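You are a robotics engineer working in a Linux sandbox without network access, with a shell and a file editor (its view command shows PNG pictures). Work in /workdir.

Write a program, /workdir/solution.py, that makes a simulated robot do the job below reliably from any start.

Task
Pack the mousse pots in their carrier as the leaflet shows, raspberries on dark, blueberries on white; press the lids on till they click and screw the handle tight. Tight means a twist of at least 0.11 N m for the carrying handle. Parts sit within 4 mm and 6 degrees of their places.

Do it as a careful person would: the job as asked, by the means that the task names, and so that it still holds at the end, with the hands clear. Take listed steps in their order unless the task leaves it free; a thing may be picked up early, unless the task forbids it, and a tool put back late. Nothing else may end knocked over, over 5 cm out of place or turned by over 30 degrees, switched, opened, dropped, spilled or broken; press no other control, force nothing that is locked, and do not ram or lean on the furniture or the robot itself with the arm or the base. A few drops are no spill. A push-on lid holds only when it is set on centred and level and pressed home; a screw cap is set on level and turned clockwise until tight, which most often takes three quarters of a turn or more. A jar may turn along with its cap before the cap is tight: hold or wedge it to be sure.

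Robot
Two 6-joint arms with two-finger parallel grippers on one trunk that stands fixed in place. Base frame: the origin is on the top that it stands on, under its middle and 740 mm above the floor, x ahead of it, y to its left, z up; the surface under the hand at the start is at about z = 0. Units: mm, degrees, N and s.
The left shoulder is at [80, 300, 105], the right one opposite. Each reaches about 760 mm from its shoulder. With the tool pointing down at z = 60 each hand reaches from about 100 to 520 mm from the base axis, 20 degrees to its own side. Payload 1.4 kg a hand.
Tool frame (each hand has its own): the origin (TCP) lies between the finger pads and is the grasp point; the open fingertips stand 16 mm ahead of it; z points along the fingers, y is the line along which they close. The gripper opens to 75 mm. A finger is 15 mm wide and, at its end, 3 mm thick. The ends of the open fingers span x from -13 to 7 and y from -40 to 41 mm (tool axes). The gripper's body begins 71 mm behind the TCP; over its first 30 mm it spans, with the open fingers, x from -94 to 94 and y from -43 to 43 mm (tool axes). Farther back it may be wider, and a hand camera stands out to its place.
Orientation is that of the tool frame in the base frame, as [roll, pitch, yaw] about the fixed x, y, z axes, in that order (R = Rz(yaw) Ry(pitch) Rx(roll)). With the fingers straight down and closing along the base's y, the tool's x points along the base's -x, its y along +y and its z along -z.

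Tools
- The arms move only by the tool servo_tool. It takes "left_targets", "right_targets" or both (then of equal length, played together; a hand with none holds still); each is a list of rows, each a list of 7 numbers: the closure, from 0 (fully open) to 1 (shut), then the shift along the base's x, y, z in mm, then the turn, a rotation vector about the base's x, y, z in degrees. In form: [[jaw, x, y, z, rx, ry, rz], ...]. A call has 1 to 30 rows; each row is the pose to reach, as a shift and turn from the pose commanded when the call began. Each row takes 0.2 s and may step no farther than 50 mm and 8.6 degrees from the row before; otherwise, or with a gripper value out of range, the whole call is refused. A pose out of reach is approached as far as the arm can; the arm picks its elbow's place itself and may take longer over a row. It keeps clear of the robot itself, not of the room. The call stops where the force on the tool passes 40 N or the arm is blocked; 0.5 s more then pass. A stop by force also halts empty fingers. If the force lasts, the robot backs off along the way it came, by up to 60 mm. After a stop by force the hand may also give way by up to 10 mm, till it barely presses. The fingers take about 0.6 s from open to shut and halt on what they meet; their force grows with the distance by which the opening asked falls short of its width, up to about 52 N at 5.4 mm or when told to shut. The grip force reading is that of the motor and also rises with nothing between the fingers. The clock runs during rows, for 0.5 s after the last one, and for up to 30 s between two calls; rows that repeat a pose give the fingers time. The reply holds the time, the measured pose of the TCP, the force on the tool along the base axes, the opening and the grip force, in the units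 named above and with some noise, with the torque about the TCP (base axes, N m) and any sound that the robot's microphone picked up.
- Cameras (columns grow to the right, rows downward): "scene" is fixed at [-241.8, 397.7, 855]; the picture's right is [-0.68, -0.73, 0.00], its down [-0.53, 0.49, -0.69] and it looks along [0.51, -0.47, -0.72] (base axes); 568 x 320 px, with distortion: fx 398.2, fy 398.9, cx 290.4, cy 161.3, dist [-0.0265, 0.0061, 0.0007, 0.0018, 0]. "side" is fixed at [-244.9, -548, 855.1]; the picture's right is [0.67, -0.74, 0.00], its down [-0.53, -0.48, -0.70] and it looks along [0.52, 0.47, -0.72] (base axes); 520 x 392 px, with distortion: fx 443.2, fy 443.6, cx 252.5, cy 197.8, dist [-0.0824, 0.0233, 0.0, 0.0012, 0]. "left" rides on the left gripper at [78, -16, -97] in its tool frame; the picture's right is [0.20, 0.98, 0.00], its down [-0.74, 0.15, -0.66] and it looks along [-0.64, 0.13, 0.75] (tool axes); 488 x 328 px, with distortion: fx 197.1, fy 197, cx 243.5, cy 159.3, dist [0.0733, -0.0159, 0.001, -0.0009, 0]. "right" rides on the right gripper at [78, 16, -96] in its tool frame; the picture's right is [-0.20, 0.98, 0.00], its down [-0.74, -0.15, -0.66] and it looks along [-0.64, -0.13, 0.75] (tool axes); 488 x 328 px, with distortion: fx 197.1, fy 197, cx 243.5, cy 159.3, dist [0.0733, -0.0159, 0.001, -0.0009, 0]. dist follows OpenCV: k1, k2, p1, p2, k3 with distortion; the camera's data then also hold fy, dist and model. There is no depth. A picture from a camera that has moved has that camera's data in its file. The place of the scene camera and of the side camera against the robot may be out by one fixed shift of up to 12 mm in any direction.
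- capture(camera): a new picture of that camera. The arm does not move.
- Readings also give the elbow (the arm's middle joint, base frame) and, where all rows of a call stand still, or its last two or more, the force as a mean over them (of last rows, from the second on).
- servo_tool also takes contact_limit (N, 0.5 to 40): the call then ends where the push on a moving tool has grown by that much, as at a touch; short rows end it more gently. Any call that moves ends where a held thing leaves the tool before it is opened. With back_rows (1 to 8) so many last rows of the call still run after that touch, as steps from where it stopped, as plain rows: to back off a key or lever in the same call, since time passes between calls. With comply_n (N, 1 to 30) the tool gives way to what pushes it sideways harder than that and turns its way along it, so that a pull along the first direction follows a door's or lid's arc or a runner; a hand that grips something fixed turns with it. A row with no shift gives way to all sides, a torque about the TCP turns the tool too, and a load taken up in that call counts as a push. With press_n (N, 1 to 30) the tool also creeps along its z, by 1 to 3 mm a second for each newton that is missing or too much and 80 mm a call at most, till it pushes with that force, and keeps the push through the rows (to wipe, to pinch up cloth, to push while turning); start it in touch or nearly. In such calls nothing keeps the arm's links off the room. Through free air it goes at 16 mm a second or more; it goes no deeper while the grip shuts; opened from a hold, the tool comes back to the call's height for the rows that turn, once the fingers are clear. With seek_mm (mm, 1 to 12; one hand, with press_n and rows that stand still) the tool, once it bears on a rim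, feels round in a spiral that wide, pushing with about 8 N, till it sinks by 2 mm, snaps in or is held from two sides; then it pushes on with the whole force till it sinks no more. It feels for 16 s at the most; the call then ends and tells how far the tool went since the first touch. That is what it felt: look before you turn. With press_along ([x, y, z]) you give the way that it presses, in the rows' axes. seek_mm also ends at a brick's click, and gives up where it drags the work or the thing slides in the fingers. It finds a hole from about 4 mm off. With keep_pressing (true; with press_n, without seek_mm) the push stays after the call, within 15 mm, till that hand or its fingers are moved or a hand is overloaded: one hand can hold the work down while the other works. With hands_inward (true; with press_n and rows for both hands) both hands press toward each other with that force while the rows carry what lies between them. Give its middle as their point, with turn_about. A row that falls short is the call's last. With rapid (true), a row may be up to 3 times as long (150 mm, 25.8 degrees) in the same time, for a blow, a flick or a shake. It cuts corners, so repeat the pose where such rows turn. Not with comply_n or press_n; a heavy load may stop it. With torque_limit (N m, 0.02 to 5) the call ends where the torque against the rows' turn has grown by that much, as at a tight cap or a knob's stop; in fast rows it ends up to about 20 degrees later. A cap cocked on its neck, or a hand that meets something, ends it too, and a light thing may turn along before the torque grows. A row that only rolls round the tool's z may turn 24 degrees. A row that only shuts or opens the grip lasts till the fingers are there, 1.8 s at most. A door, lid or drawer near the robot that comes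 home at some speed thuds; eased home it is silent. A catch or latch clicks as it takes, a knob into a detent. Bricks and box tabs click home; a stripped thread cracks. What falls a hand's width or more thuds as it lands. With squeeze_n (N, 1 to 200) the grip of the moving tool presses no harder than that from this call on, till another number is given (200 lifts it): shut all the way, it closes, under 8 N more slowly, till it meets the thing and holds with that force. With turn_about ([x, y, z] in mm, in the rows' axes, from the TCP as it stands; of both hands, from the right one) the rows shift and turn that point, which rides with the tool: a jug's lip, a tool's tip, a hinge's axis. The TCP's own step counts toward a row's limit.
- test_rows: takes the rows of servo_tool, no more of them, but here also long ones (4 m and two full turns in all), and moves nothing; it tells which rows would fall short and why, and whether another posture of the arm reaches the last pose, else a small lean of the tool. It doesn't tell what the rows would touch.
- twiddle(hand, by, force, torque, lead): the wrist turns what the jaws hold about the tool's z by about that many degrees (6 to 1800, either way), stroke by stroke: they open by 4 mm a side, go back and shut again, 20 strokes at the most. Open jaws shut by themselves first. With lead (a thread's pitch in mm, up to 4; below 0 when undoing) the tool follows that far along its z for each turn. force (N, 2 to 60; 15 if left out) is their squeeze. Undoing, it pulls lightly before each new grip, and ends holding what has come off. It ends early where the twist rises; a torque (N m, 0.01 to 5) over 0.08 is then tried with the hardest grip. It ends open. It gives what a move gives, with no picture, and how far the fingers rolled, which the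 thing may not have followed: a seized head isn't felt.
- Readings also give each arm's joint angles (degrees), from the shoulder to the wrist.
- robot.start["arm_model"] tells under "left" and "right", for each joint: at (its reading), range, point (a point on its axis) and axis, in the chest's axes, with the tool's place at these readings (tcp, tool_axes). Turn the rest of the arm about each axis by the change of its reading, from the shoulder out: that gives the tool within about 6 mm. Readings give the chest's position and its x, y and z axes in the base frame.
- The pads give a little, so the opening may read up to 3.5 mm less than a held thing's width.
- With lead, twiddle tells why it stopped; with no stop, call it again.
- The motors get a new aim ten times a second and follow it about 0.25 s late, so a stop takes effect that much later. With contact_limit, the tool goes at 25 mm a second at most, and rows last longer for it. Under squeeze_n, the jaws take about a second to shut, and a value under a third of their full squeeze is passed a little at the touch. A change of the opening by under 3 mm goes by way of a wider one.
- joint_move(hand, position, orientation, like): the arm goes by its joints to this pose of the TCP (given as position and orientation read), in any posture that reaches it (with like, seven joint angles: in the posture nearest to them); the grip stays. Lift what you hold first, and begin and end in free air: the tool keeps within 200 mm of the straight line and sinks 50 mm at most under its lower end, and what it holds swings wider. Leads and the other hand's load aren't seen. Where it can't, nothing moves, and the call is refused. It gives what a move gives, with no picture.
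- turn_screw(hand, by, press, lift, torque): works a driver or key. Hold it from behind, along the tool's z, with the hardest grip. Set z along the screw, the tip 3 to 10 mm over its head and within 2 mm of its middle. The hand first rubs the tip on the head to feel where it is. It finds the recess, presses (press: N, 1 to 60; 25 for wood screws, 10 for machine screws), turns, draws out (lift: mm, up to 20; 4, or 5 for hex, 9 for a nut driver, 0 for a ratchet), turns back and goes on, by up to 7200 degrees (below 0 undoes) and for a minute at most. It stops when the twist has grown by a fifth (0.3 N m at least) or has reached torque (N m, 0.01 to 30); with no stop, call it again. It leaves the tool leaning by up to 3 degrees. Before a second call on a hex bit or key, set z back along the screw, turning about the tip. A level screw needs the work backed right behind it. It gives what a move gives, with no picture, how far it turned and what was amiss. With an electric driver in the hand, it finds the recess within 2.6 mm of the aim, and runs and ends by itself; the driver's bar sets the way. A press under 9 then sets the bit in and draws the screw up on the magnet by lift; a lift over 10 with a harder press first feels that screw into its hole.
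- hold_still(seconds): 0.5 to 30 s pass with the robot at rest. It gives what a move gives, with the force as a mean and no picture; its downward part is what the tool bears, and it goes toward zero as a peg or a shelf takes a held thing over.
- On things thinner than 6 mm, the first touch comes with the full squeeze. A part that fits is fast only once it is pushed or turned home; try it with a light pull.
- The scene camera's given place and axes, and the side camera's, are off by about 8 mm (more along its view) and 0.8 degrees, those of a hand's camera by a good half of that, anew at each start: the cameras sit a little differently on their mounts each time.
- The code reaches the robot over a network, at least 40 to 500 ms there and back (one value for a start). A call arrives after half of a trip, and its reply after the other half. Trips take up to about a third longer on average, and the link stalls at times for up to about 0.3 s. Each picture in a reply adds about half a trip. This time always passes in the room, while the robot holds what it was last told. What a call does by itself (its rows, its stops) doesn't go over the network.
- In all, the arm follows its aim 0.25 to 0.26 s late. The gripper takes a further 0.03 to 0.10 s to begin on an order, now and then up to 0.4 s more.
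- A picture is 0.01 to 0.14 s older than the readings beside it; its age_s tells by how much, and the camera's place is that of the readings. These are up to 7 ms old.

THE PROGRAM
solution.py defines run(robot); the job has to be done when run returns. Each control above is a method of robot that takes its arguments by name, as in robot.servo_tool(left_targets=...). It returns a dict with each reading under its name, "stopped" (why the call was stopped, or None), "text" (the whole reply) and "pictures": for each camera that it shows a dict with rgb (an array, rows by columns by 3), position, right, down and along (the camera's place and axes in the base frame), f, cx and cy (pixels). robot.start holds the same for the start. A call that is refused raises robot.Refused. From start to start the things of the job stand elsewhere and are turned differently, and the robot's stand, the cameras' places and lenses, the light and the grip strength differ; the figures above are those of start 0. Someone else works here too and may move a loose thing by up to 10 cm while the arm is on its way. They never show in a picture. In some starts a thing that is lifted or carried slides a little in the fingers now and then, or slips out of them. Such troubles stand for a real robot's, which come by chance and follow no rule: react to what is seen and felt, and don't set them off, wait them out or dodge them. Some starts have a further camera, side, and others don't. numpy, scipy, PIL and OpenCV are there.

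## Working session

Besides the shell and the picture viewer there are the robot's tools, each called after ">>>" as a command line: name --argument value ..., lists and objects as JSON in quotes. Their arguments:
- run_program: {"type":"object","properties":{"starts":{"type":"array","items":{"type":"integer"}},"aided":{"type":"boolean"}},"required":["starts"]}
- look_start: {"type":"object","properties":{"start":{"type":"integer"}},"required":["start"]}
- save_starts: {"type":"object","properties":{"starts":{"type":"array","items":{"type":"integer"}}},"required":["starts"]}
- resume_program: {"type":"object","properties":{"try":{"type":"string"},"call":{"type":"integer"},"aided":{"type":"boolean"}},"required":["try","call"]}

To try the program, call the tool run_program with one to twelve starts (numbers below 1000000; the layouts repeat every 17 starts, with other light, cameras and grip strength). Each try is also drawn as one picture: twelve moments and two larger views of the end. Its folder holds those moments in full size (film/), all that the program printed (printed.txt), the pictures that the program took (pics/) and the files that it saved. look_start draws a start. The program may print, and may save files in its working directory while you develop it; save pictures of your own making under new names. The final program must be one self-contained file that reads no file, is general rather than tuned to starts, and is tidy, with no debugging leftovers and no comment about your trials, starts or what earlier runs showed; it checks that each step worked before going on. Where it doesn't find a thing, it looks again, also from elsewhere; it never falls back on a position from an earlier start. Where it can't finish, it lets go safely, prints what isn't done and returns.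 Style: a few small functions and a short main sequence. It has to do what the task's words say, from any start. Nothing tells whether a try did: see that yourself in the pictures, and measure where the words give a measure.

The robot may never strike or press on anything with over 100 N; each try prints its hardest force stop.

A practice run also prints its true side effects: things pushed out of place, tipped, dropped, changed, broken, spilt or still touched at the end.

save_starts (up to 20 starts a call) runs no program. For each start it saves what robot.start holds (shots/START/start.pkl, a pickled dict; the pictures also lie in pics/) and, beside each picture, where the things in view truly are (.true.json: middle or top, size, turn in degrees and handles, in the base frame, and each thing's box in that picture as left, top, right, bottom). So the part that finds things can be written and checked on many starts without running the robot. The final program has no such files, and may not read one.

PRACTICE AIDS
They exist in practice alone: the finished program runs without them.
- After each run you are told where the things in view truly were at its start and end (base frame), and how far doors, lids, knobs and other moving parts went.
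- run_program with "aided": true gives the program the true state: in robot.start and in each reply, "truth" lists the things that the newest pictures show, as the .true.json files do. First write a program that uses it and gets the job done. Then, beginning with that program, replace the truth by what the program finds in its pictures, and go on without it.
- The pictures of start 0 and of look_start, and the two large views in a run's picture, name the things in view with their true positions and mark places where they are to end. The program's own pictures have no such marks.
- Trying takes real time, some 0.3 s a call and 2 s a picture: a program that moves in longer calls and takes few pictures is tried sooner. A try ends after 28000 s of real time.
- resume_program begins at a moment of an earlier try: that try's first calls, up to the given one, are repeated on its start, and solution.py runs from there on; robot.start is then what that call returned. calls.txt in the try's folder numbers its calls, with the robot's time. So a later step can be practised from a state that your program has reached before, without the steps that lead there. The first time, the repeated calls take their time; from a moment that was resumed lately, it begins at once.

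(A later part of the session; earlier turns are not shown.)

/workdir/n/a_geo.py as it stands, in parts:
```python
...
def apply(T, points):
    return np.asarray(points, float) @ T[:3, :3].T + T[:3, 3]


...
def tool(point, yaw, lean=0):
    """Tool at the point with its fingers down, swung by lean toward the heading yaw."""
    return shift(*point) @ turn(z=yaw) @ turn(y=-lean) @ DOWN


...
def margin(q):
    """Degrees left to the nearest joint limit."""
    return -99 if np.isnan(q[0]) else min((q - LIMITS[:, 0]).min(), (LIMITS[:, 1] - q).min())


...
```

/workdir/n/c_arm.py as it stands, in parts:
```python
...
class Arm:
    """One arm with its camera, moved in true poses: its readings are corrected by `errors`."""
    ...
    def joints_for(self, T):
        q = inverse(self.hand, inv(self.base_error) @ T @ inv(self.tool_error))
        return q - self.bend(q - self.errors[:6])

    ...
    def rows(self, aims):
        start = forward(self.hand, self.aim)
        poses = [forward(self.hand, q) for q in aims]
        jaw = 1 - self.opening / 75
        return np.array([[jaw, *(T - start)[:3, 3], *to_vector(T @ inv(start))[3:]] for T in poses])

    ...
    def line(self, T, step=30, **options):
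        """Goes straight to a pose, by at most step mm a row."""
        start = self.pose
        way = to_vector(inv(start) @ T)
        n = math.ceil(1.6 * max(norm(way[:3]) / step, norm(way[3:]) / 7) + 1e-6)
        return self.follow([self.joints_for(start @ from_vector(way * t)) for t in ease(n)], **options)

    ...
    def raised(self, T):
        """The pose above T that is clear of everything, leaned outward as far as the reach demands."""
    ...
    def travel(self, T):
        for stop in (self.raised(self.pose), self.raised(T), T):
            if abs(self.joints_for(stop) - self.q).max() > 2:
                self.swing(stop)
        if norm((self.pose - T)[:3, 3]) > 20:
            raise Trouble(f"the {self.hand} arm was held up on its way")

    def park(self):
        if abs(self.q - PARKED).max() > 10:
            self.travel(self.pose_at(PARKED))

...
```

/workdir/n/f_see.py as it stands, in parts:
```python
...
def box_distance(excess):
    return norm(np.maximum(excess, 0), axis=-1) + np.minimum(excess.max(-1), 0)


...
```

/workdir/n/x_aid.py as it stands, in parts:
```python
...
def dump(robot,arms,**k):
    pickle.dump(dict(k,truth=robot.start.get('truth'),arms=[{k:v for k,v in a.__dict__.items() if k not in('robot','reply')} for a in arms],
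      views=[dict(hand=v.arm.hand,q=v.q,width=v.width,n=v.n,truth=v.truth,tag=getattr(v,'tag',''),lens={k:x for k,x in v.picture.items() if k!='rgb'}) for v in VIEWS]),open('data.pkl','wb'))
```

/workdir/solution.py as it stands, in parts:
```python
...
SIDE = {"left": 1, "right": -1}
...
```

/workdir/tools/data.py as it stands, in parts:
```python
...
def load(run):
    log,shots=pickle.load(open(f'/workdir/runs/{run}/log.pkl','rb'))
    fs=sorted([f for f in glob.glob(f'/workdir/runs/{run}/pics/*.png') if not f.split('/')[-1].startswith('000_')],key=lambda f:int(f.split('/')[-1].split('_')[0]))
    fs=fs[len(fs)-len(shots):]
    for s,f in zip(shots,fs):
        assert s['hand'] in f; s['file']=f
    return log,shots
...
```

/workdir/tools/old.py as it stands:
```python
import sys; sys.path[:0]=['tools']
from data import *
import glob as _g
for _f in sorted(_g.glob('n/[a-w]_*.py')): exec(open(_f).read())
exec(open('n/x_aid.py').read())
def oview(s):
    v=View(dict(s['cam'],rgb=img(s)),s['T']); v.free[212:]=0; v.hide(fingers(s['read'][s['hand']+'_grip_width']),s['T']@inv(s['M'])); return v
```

View /workdir/v/a.png

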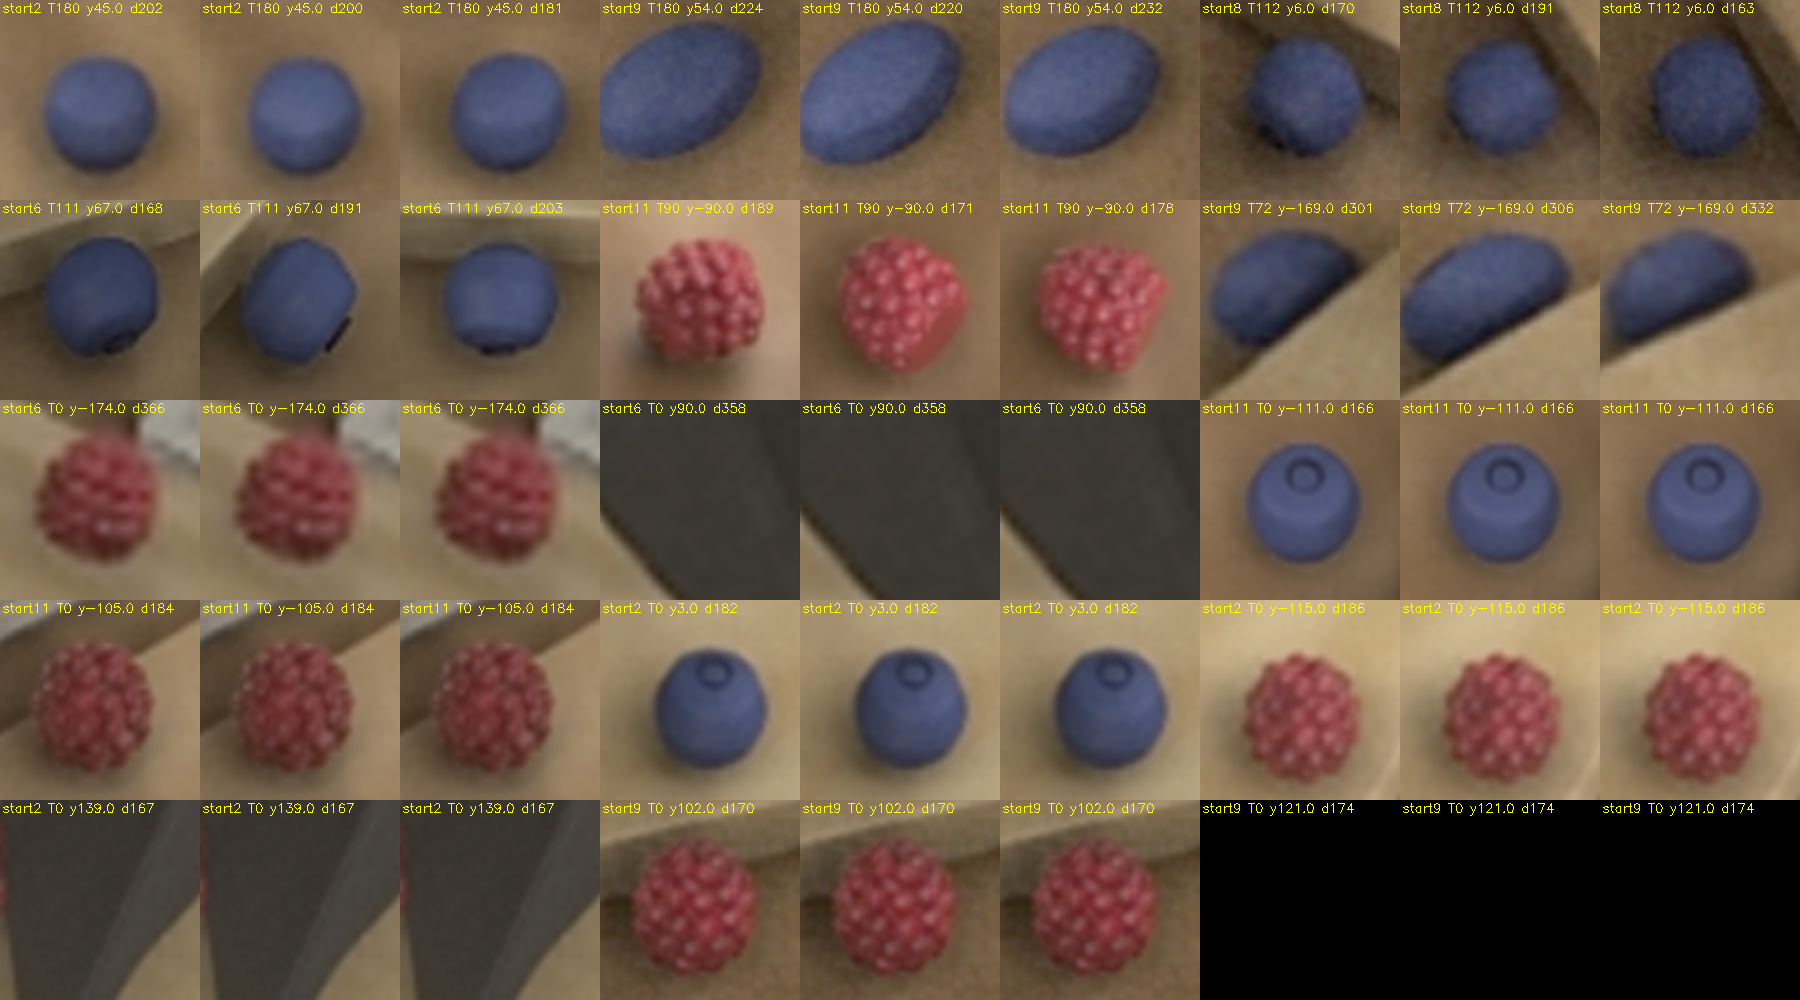

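```bash
cd /workdir && cat > n/exp/e7.py <<'E'
def run(robot):
    arms=[Arm(robot,h) for h in SIDE]
    for a in arms: a.line(a.raised(a.pose),15)
    seed=int(abs(robot.start['left_position'][2])*10); rs=np.random.RandomState(seed); a=arms[0]; arms[1].park(); R=[]; seen=set()
    a.travel(a.raised(tool((280,220,0),-20,10)))
    while len(R)<450:
        p=np.array([rs.uniform(105,230),rs.uniform(-40,420),rs.choice([18,44,70,110,165])]); T=tool(p,rs.uniform(-180,180),rs.uniform(-45,50)); q=a.joints_for(T)
        if margin(q)<2 or apply(T,(78,-16,-97))[2]<22: continue
        r=robot.test_rows(left_targets=a.rows([a.q+(q-a.q)*t for t in np.linspace(.1,1,10)]).tolist())
        R.append((T,q,r['text'])); key=''.join(c for c in r['text'] if not c.isdigit())[-150:]
        if key not in seen and len(seen)<5: seen.add(key); print({k:str(v)[:400] for k,v in r.items() if k!='text'})
    pickle.dump(R,open('rows.pkl','wb'))
E
./mk e7
```

```text
(no output)
```

>>> run_program --starts '[12,4,5]' --aided true

```text
start 12: the program ran to its end; ended at 33 s after 454 calls; force stops 0; side effects: none; picture: runs/015_start12/film.png
truly, at the start (base frame, mm): pot carrier middle [333.0, -60.0, 33.0], turned -90.0 degrees; dark mousse pot middle [274.0, 294.0, 44.0], turned -45.0 degrees; raspberry middle [161.0, 110.0, 10.0], turned 22.0 degrees; white mousse pot middle [494.0, 14.0, 44.0], turned -54.0 degrees; blueberry middle [202.0, 328.0, 9.0], turned -114.0 degrees; white mousse pot middle [199.0, -16.0, 44.0], turned 159.0 degrees; blueberry middle [455.0, 287.0, 24.0], turned -21.0 degrees; dark mousse pot middle [379.0, 244.0, 44.0], turned 112.0 degrees; raspberry middle [180.0, 206.0, 10.0], turned 27.0 degrees; dome lid middle [316.0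, -229.0, 31.0], turned 116.0 degrees; dome lid middle [455.0, -402.0, 31.0], turned 110.0 degrees; dome lid middle [234.0, -204.0, 31.0], turned 95.0 degrees; dome lid middle [250.0, -361.0, 31.0], turned -176.0 degrees; carrying handle middle [508.0, -334.0, 72.0], turned 178.0 degrees; maple board middle [353.0, -60.0, 8.0], turned -90.0 degrees; mousse pot leaflet middle [648.0, -53.0, 133.0], turned -91.0 degrees
truly, at the end (base frame, mm): pot carrier middle [333.0, -60.0, 33.0], turned -90.0 degrees; dark mousse pot middle [274.0, 294.0, 44.0], turned -45.0 degrees; raspberry middle [161.0, 110.0, 10.0], turned 22.0 degrees; white mousse pot middle [494.0, 14.0, 44.0], turned -54.0 degrees; blueberry middle [202.0, 328.0, 9.0], turned -114.0 degrees; white mousse pot middle [199.0, -16.0, 44.0], turned 159.0 degrees; blueberry middle [455.0, 287.0, 24.0], turned -21.0 degrees; dark mousse pot middle [379.0, 244.0, 44.0], turned 112.0 degrees; raspberry middle [180.0, 206.0, 10.0], turned 27.0 degrees; dome lid middle [316.0, -229.0, 31.0], turned 116.0 degrees; dome lid middle [455.0, -402.0, 31.0], turned 110.0 degrees; dome lid middle [234.0, -204.0, 31.0], turned 95.0 degrees; dome lid middle [250.0, -361.0, 31.0], turned -176.0 degrees; carrying handle middle [508.0, -334.0, 72.0], turned 178.0 degrees; maple board middle [353.0, -60.0, 8.0], turned -90.0 degrees
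would meet the robot's body; short by 6.0 mm and 4.0 degrees; no clear posture reaches the last pose from here; it does with the tool turned by [-13.0, 6.0, -2.0] degrees about the base axes)", 'truth': "[{'name': 'pot carrier', 'centre': [333.0, -60.0, 33.0], 'size': [176.0, 176.0, 36.0], 'yaw': -90.0, 'tilt': 0, 'foot_top_z': [15.0, 51.0]}, {'name': 'dark mousse pot', 'centre': [274.0, 294.0, 44.0], 'size': [53.0, 53.0, 58.0], 'yaw': -45.0, 'tilt': 0, 'foot_top_z': [15.0, 73.0]}, {'name': 'raspberry', 'centre': [161.0, 110.0, 10.0], 'size': [22.0, 22.0, 20.0], 'yaw': 22.0, 'tilt': 0, 'foot_top_z", 'pictures': '{}'}
{'stopped': 'None', 'left hand would fall short': "row 8, 9, 10 (row 8: the arm would meet the robot's body; short by 11.0 mm and 3.0 degrees; no clear posture reaches the last pose from here)", 'truth': "[{'name': 'pot carrier', 'centre': [333.0, -60.0, 33.0], 'size': [176.0, 176.0, 36.0], 'yaw': -90.0, 'tilt': 0, 'foot_top_z': [15.0, 51.0]}, {'name': 'dark mousse pot', 'centre': [274.0, 294.0, 44.0], 'size': [53.0, 53.0, 58.0], 'yaw': -45.0, 'tilt': 0, 'foot_top_z': [15.0, 73.0]}, {'name': 'raspberry', 'centre': [161.0, 110.0, 10.0], 'size': [22.0, 22.0, 20.0], 'yaw': 22.0, 'tilt': 0, 'foot_top_z", 'pictures': '{}'}
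{'stopped': 'None', 'left hand would fall short': "row 7, 8, 9, 10 (row 7: the arm would meet the robot's body; short by 7.0 mm and 2.0 degrees; no clear posture reaches the last pose from here)", 'truth': "[{'name': 'pot carrier', 'centre': [333.0, -60.0, 33.0], 'size': [176.0, 176.0, 36.0], 'yaw': -90.0, 'tilt': 0, 'foot_top_z': [15.0, 51.0]}, {'name': 'dark mousse pot', 'centre': [274.0, 294.0, 44.0], 'size': [53.0, 53.0, 58.0], 'yaw': -45.0, 'tilt': 0, 'foot_top_z': [15.0, 73.0]}, {'name': 'raspberry', 'centre': [161.0, 110.0, 10.0], 'size': [22.0, 22.0, 20.0], 'yaw': 22.0, 'tilt': 0, 'foot_top_z", 'pictures': '{}'}
{'stopped': 'None', 'left hand would fall short': "row 10 (row 10: the arm would meet the robot's body; short by 14.0 mm and 3.0 degrees; no clear posture reaches the last pose from here)", 'truth': "[{'name': 'pot carrier', 'centre': [333.0, -60.0, 33.0], 'size': [176.0, 176.0, 36.0], 'yaw': -90.0, 'tilt': 0, 'foot_top_z': [15.0, 51.0]}, {'name': 'dark mousse pot', 'centre': [274.0, 294.0, 44.0], 'size': [53.0, 53.0, 58.0], 'yaw': -45.0, 'tilt': 0, 'foot_top_z': [15.0, 73.0]}, {'name': 'raspberry', 'centre': [161.0, 110.0, 10.0], 'size': [22.0, 22.0, 20.0], 'yaw': 22.0, 'tilt': 0, 'foot_top_z", 'pictures': '{}'}

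start 4: the program ran to its end; ended at 120 s after 454 calls; force stops 0; side effects: none; picture: runs/015_start4/film.png
truly, at the start (base frame, mm): pot carrier middle [409.0, -57.0, 33.0], turned -101.0 degrees; dark mousse pot middle [486.0, -212.0, 44.0], turned -176.0 degrees; raspberry middle [263.0, 19.0, 25.0], turned 86.0 degrees; white mousse pot middle [467.0, 120.0, 44.0], turned 113.0 degrees; blueberry middle [494.0, 210.0, 24.0], turned -177.0 degrees; white mousse pot middle [379.0, 287.0, 44.0], turned 130.0 degrees; blueberry middle [197.0, 164.0, 24.0], turned -97.0 degrees; dark mousse pot middle [289.0, 99.0, 44.0], turned 29.0 degrees; raspberry middle [273.0, -101.0, 25.0], turned -63.0 degrees; dome lid middle [267.0, -323.0, 31.0], turned 30.0 degrees; dome lid middle [558.0, -337.0, 16.0], turned -2.0 degrees; dome lid middle [242.0, -408.0, 31.0], turned 29.0 degrees; dome lid middle [195.0, -69.0, 31.0], turned -143.0 degrees; carrying handle middle [475.0, -383.0, 72.0], turned 119.0 degrees; maple board middle [353.0, -60.0, 8.0], turned -90.0 degrees; mousse pot leaflet middle [633.0, -23.0, 133.0], turned -91.0 degrees
truly, at the end (base frame, mm): pot carrier middle [409.0, -57.0, 33.0], turned -101.0 degrees; dark mousse pot middle [486.0, -212.0, 44.0], turned -176.0 degrees; raspberry middle [263.0, 19.0, 25.0], turned 86.0 degrees; white mousse pot middle [467.0, 120.0, 44.0], turned 113.0 degrees; blueberry middle [494.0, 210.0, 24.0], turned -177.0 degrees; white mousse pot middle [379.0, 287.0, 44.0], turned 130.0 degrees; blueberry middle [197.0, 164.0, 24.0], turned -97.0 degrees; dark mousse pot middle [289.0, 99.0, 44.0], turned 29.0 degrees; raspberry middle [273.0, -101.0, 25.0], turned -63.0 degrees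; dome lid middle [267.0, -323.0, 31.0], turned 30.0 degrees; dome lid middle [558.0, -337.0, 16.0], turned -2.0 degrees; dome lid middle [242.0, -408.0, 31.0], turned 29.0 degrees; dome lid middle [195.0, -69.0, 31.0], turned -143.0 degrees; carrying handle middle [475.0, -383.0, 72.0], turned 119.0 degrees; maple board middle [353.0, -60.0, 8.0], turned -90.0 degrees; mousse pot leaflet middle [633.0, -23.0, 133.0], turned -91.0 degrees
would meet the robot's body; short by 4.0 mm and 0.0 degrees; no clear posture reaches the last pose from here; it does with the tool turned by [11.0, 28.0, 0.0] degrees about the base axes)", 'truth': "[{'name': 'pot carrier', 'centre': [409.0, -57.0, 33.0], 'size': [176.0, 176.0, 36.0], 'yaw': -101.0, 'tilt': 0, 'foot_top_z': [15.0, 51.0]}, {'name': 'dark mousse pot', 'centre': [486.0, -212.0, 44.0], 'size': [53.0, 53.0, 58.0], 'yaw': -176.0, 'tilt': 0, 'foot_top_z': [15.0, 73.0]}, {'name': 'raspberry', 'centre': [263.0, 19.0, 25.0], 'size': [22.0, 22.0, 20.0], 'yaw': 86.0, 'tilt': 0, 'foot_top", 'pictures': '{}'}
{'stopped': 'None', 'left hand would fall short': "row 8, 9, 10 (row 8: the arm would meet the robot's body; short by 5.0 mm and 5.0 degrees; no clear posture reaches the last pose from here)", 'truth': "[{'name': 'pot carrier', 'centre': [409.0, -57.0, 33.0], 'size': [176.0, 176.0, 36.0], 'yaw': -101.0, 'tilt': 0, 'foot_top_z': [15.0, 51.0]}, {'name': 'dark mousse pot', 'centre': [486.0, -212.0, 44.0], 'size': [53.0, 53.0, 58.0], 'yaw': -176.0, 'tilt': 0, 'foot_top_z': [15.0, 73.0]}, {'name': 'raspberry', 'centre': [263.0, 19.0, 25.0], 'size': [22.0, 22.0, 20.0], 'yaw': 86.0, 'tilt': 0, 'foot_top", 'pictures': '{}'}
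{'stopped': 'None', 'left hand would fall short': "row 9, 10 (row 9: the arm would meet the robot's body; short by 19.0 mm and 3.0 degrees; no clear posture reaches the last pose from here)", 'truth': "[{'name': 'pot carrier', 'centre': [409.0, -57.0, 33.0], 'size': [176.0, 176.0, 36.0], 'yaw': -101.0, 'tilt': 0, 'foot_top_z': [15.0, 51.0]}, {'name': 'dark mousse pot', 'centre': [486.0, -212.0, 44.0], 'size': [53.0, 53.0, 58.0], 'yaw': -176.0, 'tilt': 0, 'foot_top_z': [15.0, 73.0]}, {'name': 'raspberry', 'centre': [263.0, 19.0, 25.0], 'size': [22.0, 22.0, 20.0], 'yaw': 86.0, 'tilt': 0, 'foot_top", 'pictures': '{}'}
{'stopped': 'None', 'left hand would fall short': "row 7, 8, 9, 10 (row 7: the arm would meet the robot's body; short by 4.0 mm and 6.0 degrees; no clear posture reaches the last pose from here)", 'truth': "[{'name': 'pot carrier', 'centre': [409.0, -57.0, 33.0], 'size': [176.0, 176.0, 36.0], 'yaw': -101.0, 'tilt': 0, 'foot_top_z': [15.0, 51.0]}, {'name': 'dark mousse pot', 'centre': [486.0, -212.0, 44.0], 'size': [53.0, 53.0, 58.0], 'yaw': -176.0, 'tilt': 0, 'foot_top_z': [15.0, 73.0]}, {'name': 'raspberry', 'centre': [263.0, 19.0, 25.0], 'size': [22.0, 22.0, 20.0], 'yaw': 86.0, 'tilt': 0, 'foot_top", 'pictures': '{}'}

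start 5: the program ran to its end; ended at 81 s after 454 calls; force stops 0; side effects: none; picture: runs/015_start5/film.png
truly, at the start (base frame, mm): pot carrier middle [229.0, 226.0, 33.0], turned -99.0 degrees; dark mousse pot middle [474.0, 367.0, 44.0], turned -50.0 degrees; raspberry middle [274.0, 532.0, 25.0], turned -116.0 degrees; white mousse pot middle [201.0, 401.0, 44.0], turned -108.0 degrees; blueberry middle [452.0, 582.0, 24.0], turned 124.0 degrees; white mousse pot middle [196.0, 677.0, 26.0], turned -168.0 degrees; blueberry middle [154.0, 511.0, 9.0], turned 79.0 degrees; dark mousse pot middle [391.0, 363.0, 44.0], turned -169.0 degrees; raspberry middle [355.0, 292.0, 25.0], turned 166.0 degrees; dome lid middle [481.0, 240.0, 31.0], turned -4.0 degrees; dome lid middle [373.0, -58.0, 31.0], turned 139.0 degrees; dome lid middle [556.0, -39.0, 16.0], turned 113.0 degrees; dome lid middle [179.0, -18.0, 26.0], turned 58.0 degrees; carrying handle middle [490.0, 59.0, 72.0], turned 81.0 degrees; maple board middle [353.0, 240.0, 8.0], turned -90.0 degrees; mousse pot leaflet middle [633.0, 241.0, 133.0], turned -89.0 degrees
truly, at the end (base frame, mm): pot carrier middle [229.0, 226.0, 33.0], turned -99.0 degrees; dark mousse pot middle [474.0, 367.0, 44.0], turned -50.0 degrees; raspberry middle [274.0, 532.0, 25.0], turned -116.0 degrees; white mousse pot middle [201.0, 401.0, 44.0], turned -108.0 degrees; blueberry middle [452.0, 582.0, 24.0], turned 124.0 degrees; white mousse pot middle [196.0, 677.0, 26.0], turned -168.0 degrees; blueberry middle [154.0, 511.0, 9.0], turned 79.0 degrees; dark mousse pot middle [391.0, 363.0, 44.0], turned -169.0 degrees; raspberry middle [355.0, 292.0, 25.0], turned 166.0 degrees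; dome lid middle [481.0, 240.0, 31.0], turned -4.0 degrees; dome lid middle [373.0, -58.0, 31.0], turned 139.0 degrees; dome lid middle [556.0, -39.0, 16.0], turned 113.0 degrees; dome lid middle [179.0, -18.0, 26.0], turned 58.0 degrees; carrying handle middle [490.0, 59.0, 72.0], turned 81.0 degrees; maple board middle [353.0, 240.0, 8.0], turned -90.0 degrees; mousse pot leaflet middle [633.0, 241.0, 133.0], turned -89.0 degrees
0] degrees about the base axes)", 'truth': "[{'name': 'pot carrier', 'centre': [229.0, 226.0, 33.0], 'size': [176.0, 176.0, 36.0], 'yaw': -99.0, 'tilt': 0, 'foot_top_z': [15.0, 51.0]}, {'name': 'dark mousse pot', 'centre': [474.0, 367.0, 44.0], 'size': [53.0, 53.0, 58.0], 'yaw': -50.0, 'tilt': 0, 'foot_top_z': [15.0, 73.0]}, {'name': 'raspberry', 'centre': [274.0, 532.0, 25.0], 'size': [22.0, 22.0, 20.0], 'yaw': -116.0, 'tilt': 0, 'foot_top", 'pictures': '{}'}
{'stopped': 'None', 'left hand would fall short': "row 9, 10 (row 9: the arm would meet the robot's body; short by 4.0 mm and 1.0 degrees; no clear posture reaches the last pose from here; it does with the tool turned by [-18.0, 12.0, 21.0] degrees about the base axes)", 'truth': "[{'name': 'pot carrier', 'centre': [229.0, 226.0, 33.0], 'size': [176.0, 176.0, 36.0], 'yaw': -99.0, 'tilt': 0, 'foot_top_z': [15.0, 51.0]}, {'name': 'dark mousse pot', 'centre': [474.0, 367.0, 44.0], 'size': [53.0, 53.0, 58.0], 'yaw': -50.0, 'tilt': 0, 'foot_top_z': [15.0, 73.0]}, {'name': 'raspberry', 'centre': [274.0, 532.0, 25.0], 'size': [22.0, 22.0, 20.0], 'yaw': -116.0, 'tilt': 0, 'foot_top", 'pictures': '{}'}
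{'stopped': 'None', 'left hand would fall short': "row 8, 9, 10 (row 8: the arm would meet the robot's body; short by 3.0 mm and 0.0 degrees; no clear posture reaches the last pose from here; it does with the tool turned by [11.0, 10.0, 2.0] degrees about the base axes)", 'truth': "[{'name': 'pot carrier', 'centre': [229.0, 226.0, 33.0], 'size': [176.0, 176.0, 36.0], 'yaw': -99.0, 'tilt': 0, 'foot_top_z': [15.0, 51.0]}, {'name': 'dark mousse pot', 'centre': [474.0, 367.0, 44.0], 'size': [53.0, 53.0, 58.0], 'yaw': -50.0, 'tilt': 0, 'foot_top_z': [15.0, 73.0]}, {'name': 'raspberry', 'centre': [274.0, 532.0, 25.0], 'size': [22.0, 22.0, 20.0], 'yaw': -116.0, 'tilt': 0, 'foot_top", 'pictures': '{}'}
{'stopped': 'None', 'left hand would fall short': "row 7, 8, 9, 10 (row 7: the arm would meet the robot's body; short by 3.0 mm and 2.0 degrees; no clear posture reaches the last pose from here)", 'truth': "[{'name': 'pot carrier', 'centre': [229.0, 226.0, 33.0], 'size': [176.0, 176.0, 36.0], 'yaw': -99.0, 'tilt': 0, 'foot_top_z': [15.0, 51.0]}, {'name': 'dark mousse pot', 'centre': [474.0, 367.0, 44.0], 'size': [53.0, 53.0, 58.0], 'yaw': -50.0, 'tilt': 0, 'foot_top_z': [15.0, 73.0]}, {'name': 'raspberry', 'centre': [274.0, 532.0, 25.0], 'size': [22.0, 22.0, 20.0], 'yaw': -116.0, 'tilt': 0, 'foot_top", 'pictures': '{}'}
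```

```bash
cd /workdir && cat > tools/j2.py <<'E'
from ds import *
import re,collections
from scipy.optimize import minimize
R=sum([pickle.load(open(f,'rb')) for f in glob.glob('runs/015_*/rows.pkl')],[])
print(collections.Counter(re.sub(r'[\d.]+','',(re.findall(r'\(row \d+: ([^;]*)',t) or [t])[0]) for T,q,t in R))
bad=np.array([bool(re.search(r'10 \(',t)) for T,q,t in R]); mid=np.array(['fall short' in t for T,q,t in R])&~bad; print(bad.mean(),mid.mean())
T=np.array([r[0] for r in R]); Q=np.array([r[1] for r in R])
def P(x): return T[:,:3,:3]@np.array(x,float)+T[:,:3,3]
def cyl(p,c,r,top): return box_distance(np.stack([norm(p[:,:2]-c,axis=1)-r,p[:,2]-top],-1))
def upper(p):
    a=np.radians(Q[:,0]); b=np.radians(Q[:,1]); o=np.c_[60+20*np.cos(a),300+20*np.sin(a),0*a+105]; d=np.c_[np.sin(b)*np.cos(a),np.sin(b)*np.sin(a),np.cos(b)]
    t=np.clip(((p-o)*d).sum(1),0,264); return norm(p-o-t[:,None]*d,axis=1)
parts={'cam':[(78,-16,-97)],'body':[(x,y,z) for x in(-77,-40,-4) for y in(-84,-42,0,42,84) for z in(-78,-95)],'fing':[(0,40,10),(0,-40,10),(0,55,-45),(0,-55,-45),(-40,45,-27),(-40,-45,-27)],'wrist':[(-44,0,-120),(-44,0,-166)]}
F={}
for n,L in parts.items():
    F[n+'-col']=np.min([cyl(P(x),(60,300),0,105) for x in L],0); F[n+'-up']=np.min([upper(P(x)) for x in L],0); F[n+'-pole']=np.min([cyl(P(x),(0,0),0,900) for x in L],0)
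    F[n+'-plate']=np.min([box_distance(abs(P(x)-(60,300,0))-(36,100,20)) for x in L],0)
X=np.array(list(F.values())).T
def loss(r): m=(X-r).min(1); return np.logaddexp(0,np.where(bad,m,-m)/4).sum()
r=np.percentile(X[~bad],.3,axis=0)-3; r=minimize(loss,r,method='Powell').x; m=(X-r).min(1)
for i,k in enumerate(F): print(k,round(r[i]),'min ok',np.sort(X[~bad,i])[:3].round(),'active',((X-r).argmin(1)==i)[m<0].sum())
print('missed',(bad&(m>0)).sum(),np.sort(m[bad&(m>0)]).round(),'over',(~bad&(m<0)).sum())
for i in np.where(bad&(m>8))[0][:12]: print(T[i,:3,3].round(),Q[i].round(),P((78,-16,-97))[i].round(),P((-44,0,-166))[i].round(),list(F)[(X[i]-r).argmin()],round(m[i]))
E
python3 tools/j2.py
```

```text
Counter({'every row is in reach': 988, "the arm would meet the robot's body": 354, 'joint  at its end ( is at the shoulder)': 8})
0.26814814814814814 0.0
cam-col 77 min ok [63. 70. 72.] active 60
cam-up 52 min ok [48. 54. 55.] active 17
cam-pole 32 min ok [25. 32. 34.] active 3
cam-plate 41 min ok [42. 44. 46.] active 5
body-col 45 min ok [34. 34. 34.] active 14
body-up 33 min ok [24. 28. 28.] active 31
body-pole 26 min ok [12. 13. 14.] active 17
body-plate -10 min ok [ 0. 19. 20.] active 0
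fing-col 71 min ok [56. 62. 63.] active 79
fing-up 55 min ok [49. 53. 54.] active 29
fing-pole -58 min ok [50. 54. 56.] active 0
fing-plate 21 min ok [11. 11. 12.] active 23
wrist-col 131 min ok [117. 120. 121.] active 57
wrist-up 106 min ok [ 99. 101. 107.] active 0
wrist-pole 60 min ok [35. 44. 53.] active 8
wrist-plate 108 min ok [ 81.  98. 105.] active 14
missed 44 [ 0.  1.  2.  2.  2.  2.  2.  2.  2.  3.  3.  3.  4.  4.  4.  5.  5.  5.  6.  6.  6.  6.  7.  7.  7.  8.  8.  8.  9.  9. 10. 10. 11. 11. 11. 12. 15. 17. 17. 20. 20. 21. 24. 34.] over 39
[127. 195.  70.] [-61. -34. 140.  66.  -7.  42.] [134. 291. 150.] [124. 183. 241.] cam-col 10
[213. 362. 165.] [  73.  -55.  139.   82.  -35. -114.] [215. 378. 289.] [ 77. 356. 270.] wrist-col 17
[119.  92. 165.] [-106.  -25.  124.   77.   26.  101.] [149.  96. 287.] [ 16. 141. 293.] body-pole 24
[202. 162.  70.] [-48. -44. 149.  38.   7. -10.] [ 95. 220.  99.] [148. 201. 228.] cam-col 10
[137. -28.  18.] [-89.   1. 138.   8.  34. -40.] [29. 36. 28.] [ 65.  28. 164.] wrist-pole 11
[120.  89. 165.] [-97. -21. 117.  80.  15. 107.] [171.  84. 279.] [ 40. 122. 313.] body-pole 20
[181.  26. 110.] [-91. -12. 133.  44.  35. 114.] [190.  39. 234.] [ 54.  75. 216.] body-pole 15
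[135. 154. 110.] [-108.   -3.  130.   81.   33.   45.] [124. 167. 234.] [ -0. 108. 204.] body-pole 34
[115. 171.  70.] [-107.    4.  132.   76.   24.   34.] [107. 185. 194.] [ -0.  96. 172.] fing-plate 21
[194. 419. 165.] [  93.  -49.  141.   78.  -41. -106.] [183. 433. 289.] [ 56. 381. 258.] wrist-col 20
[159. -11.  44.] [-85.   1. 128.  29.  37. -55.] [38. 21. 62.] [ 84.  20. 196.] cam-pole 11
[226. 175. 110.] [-34. -48. 144.  40.  -5.   5.] [122. 245. 126.] [163. 230. 260.] cam-col 9
```

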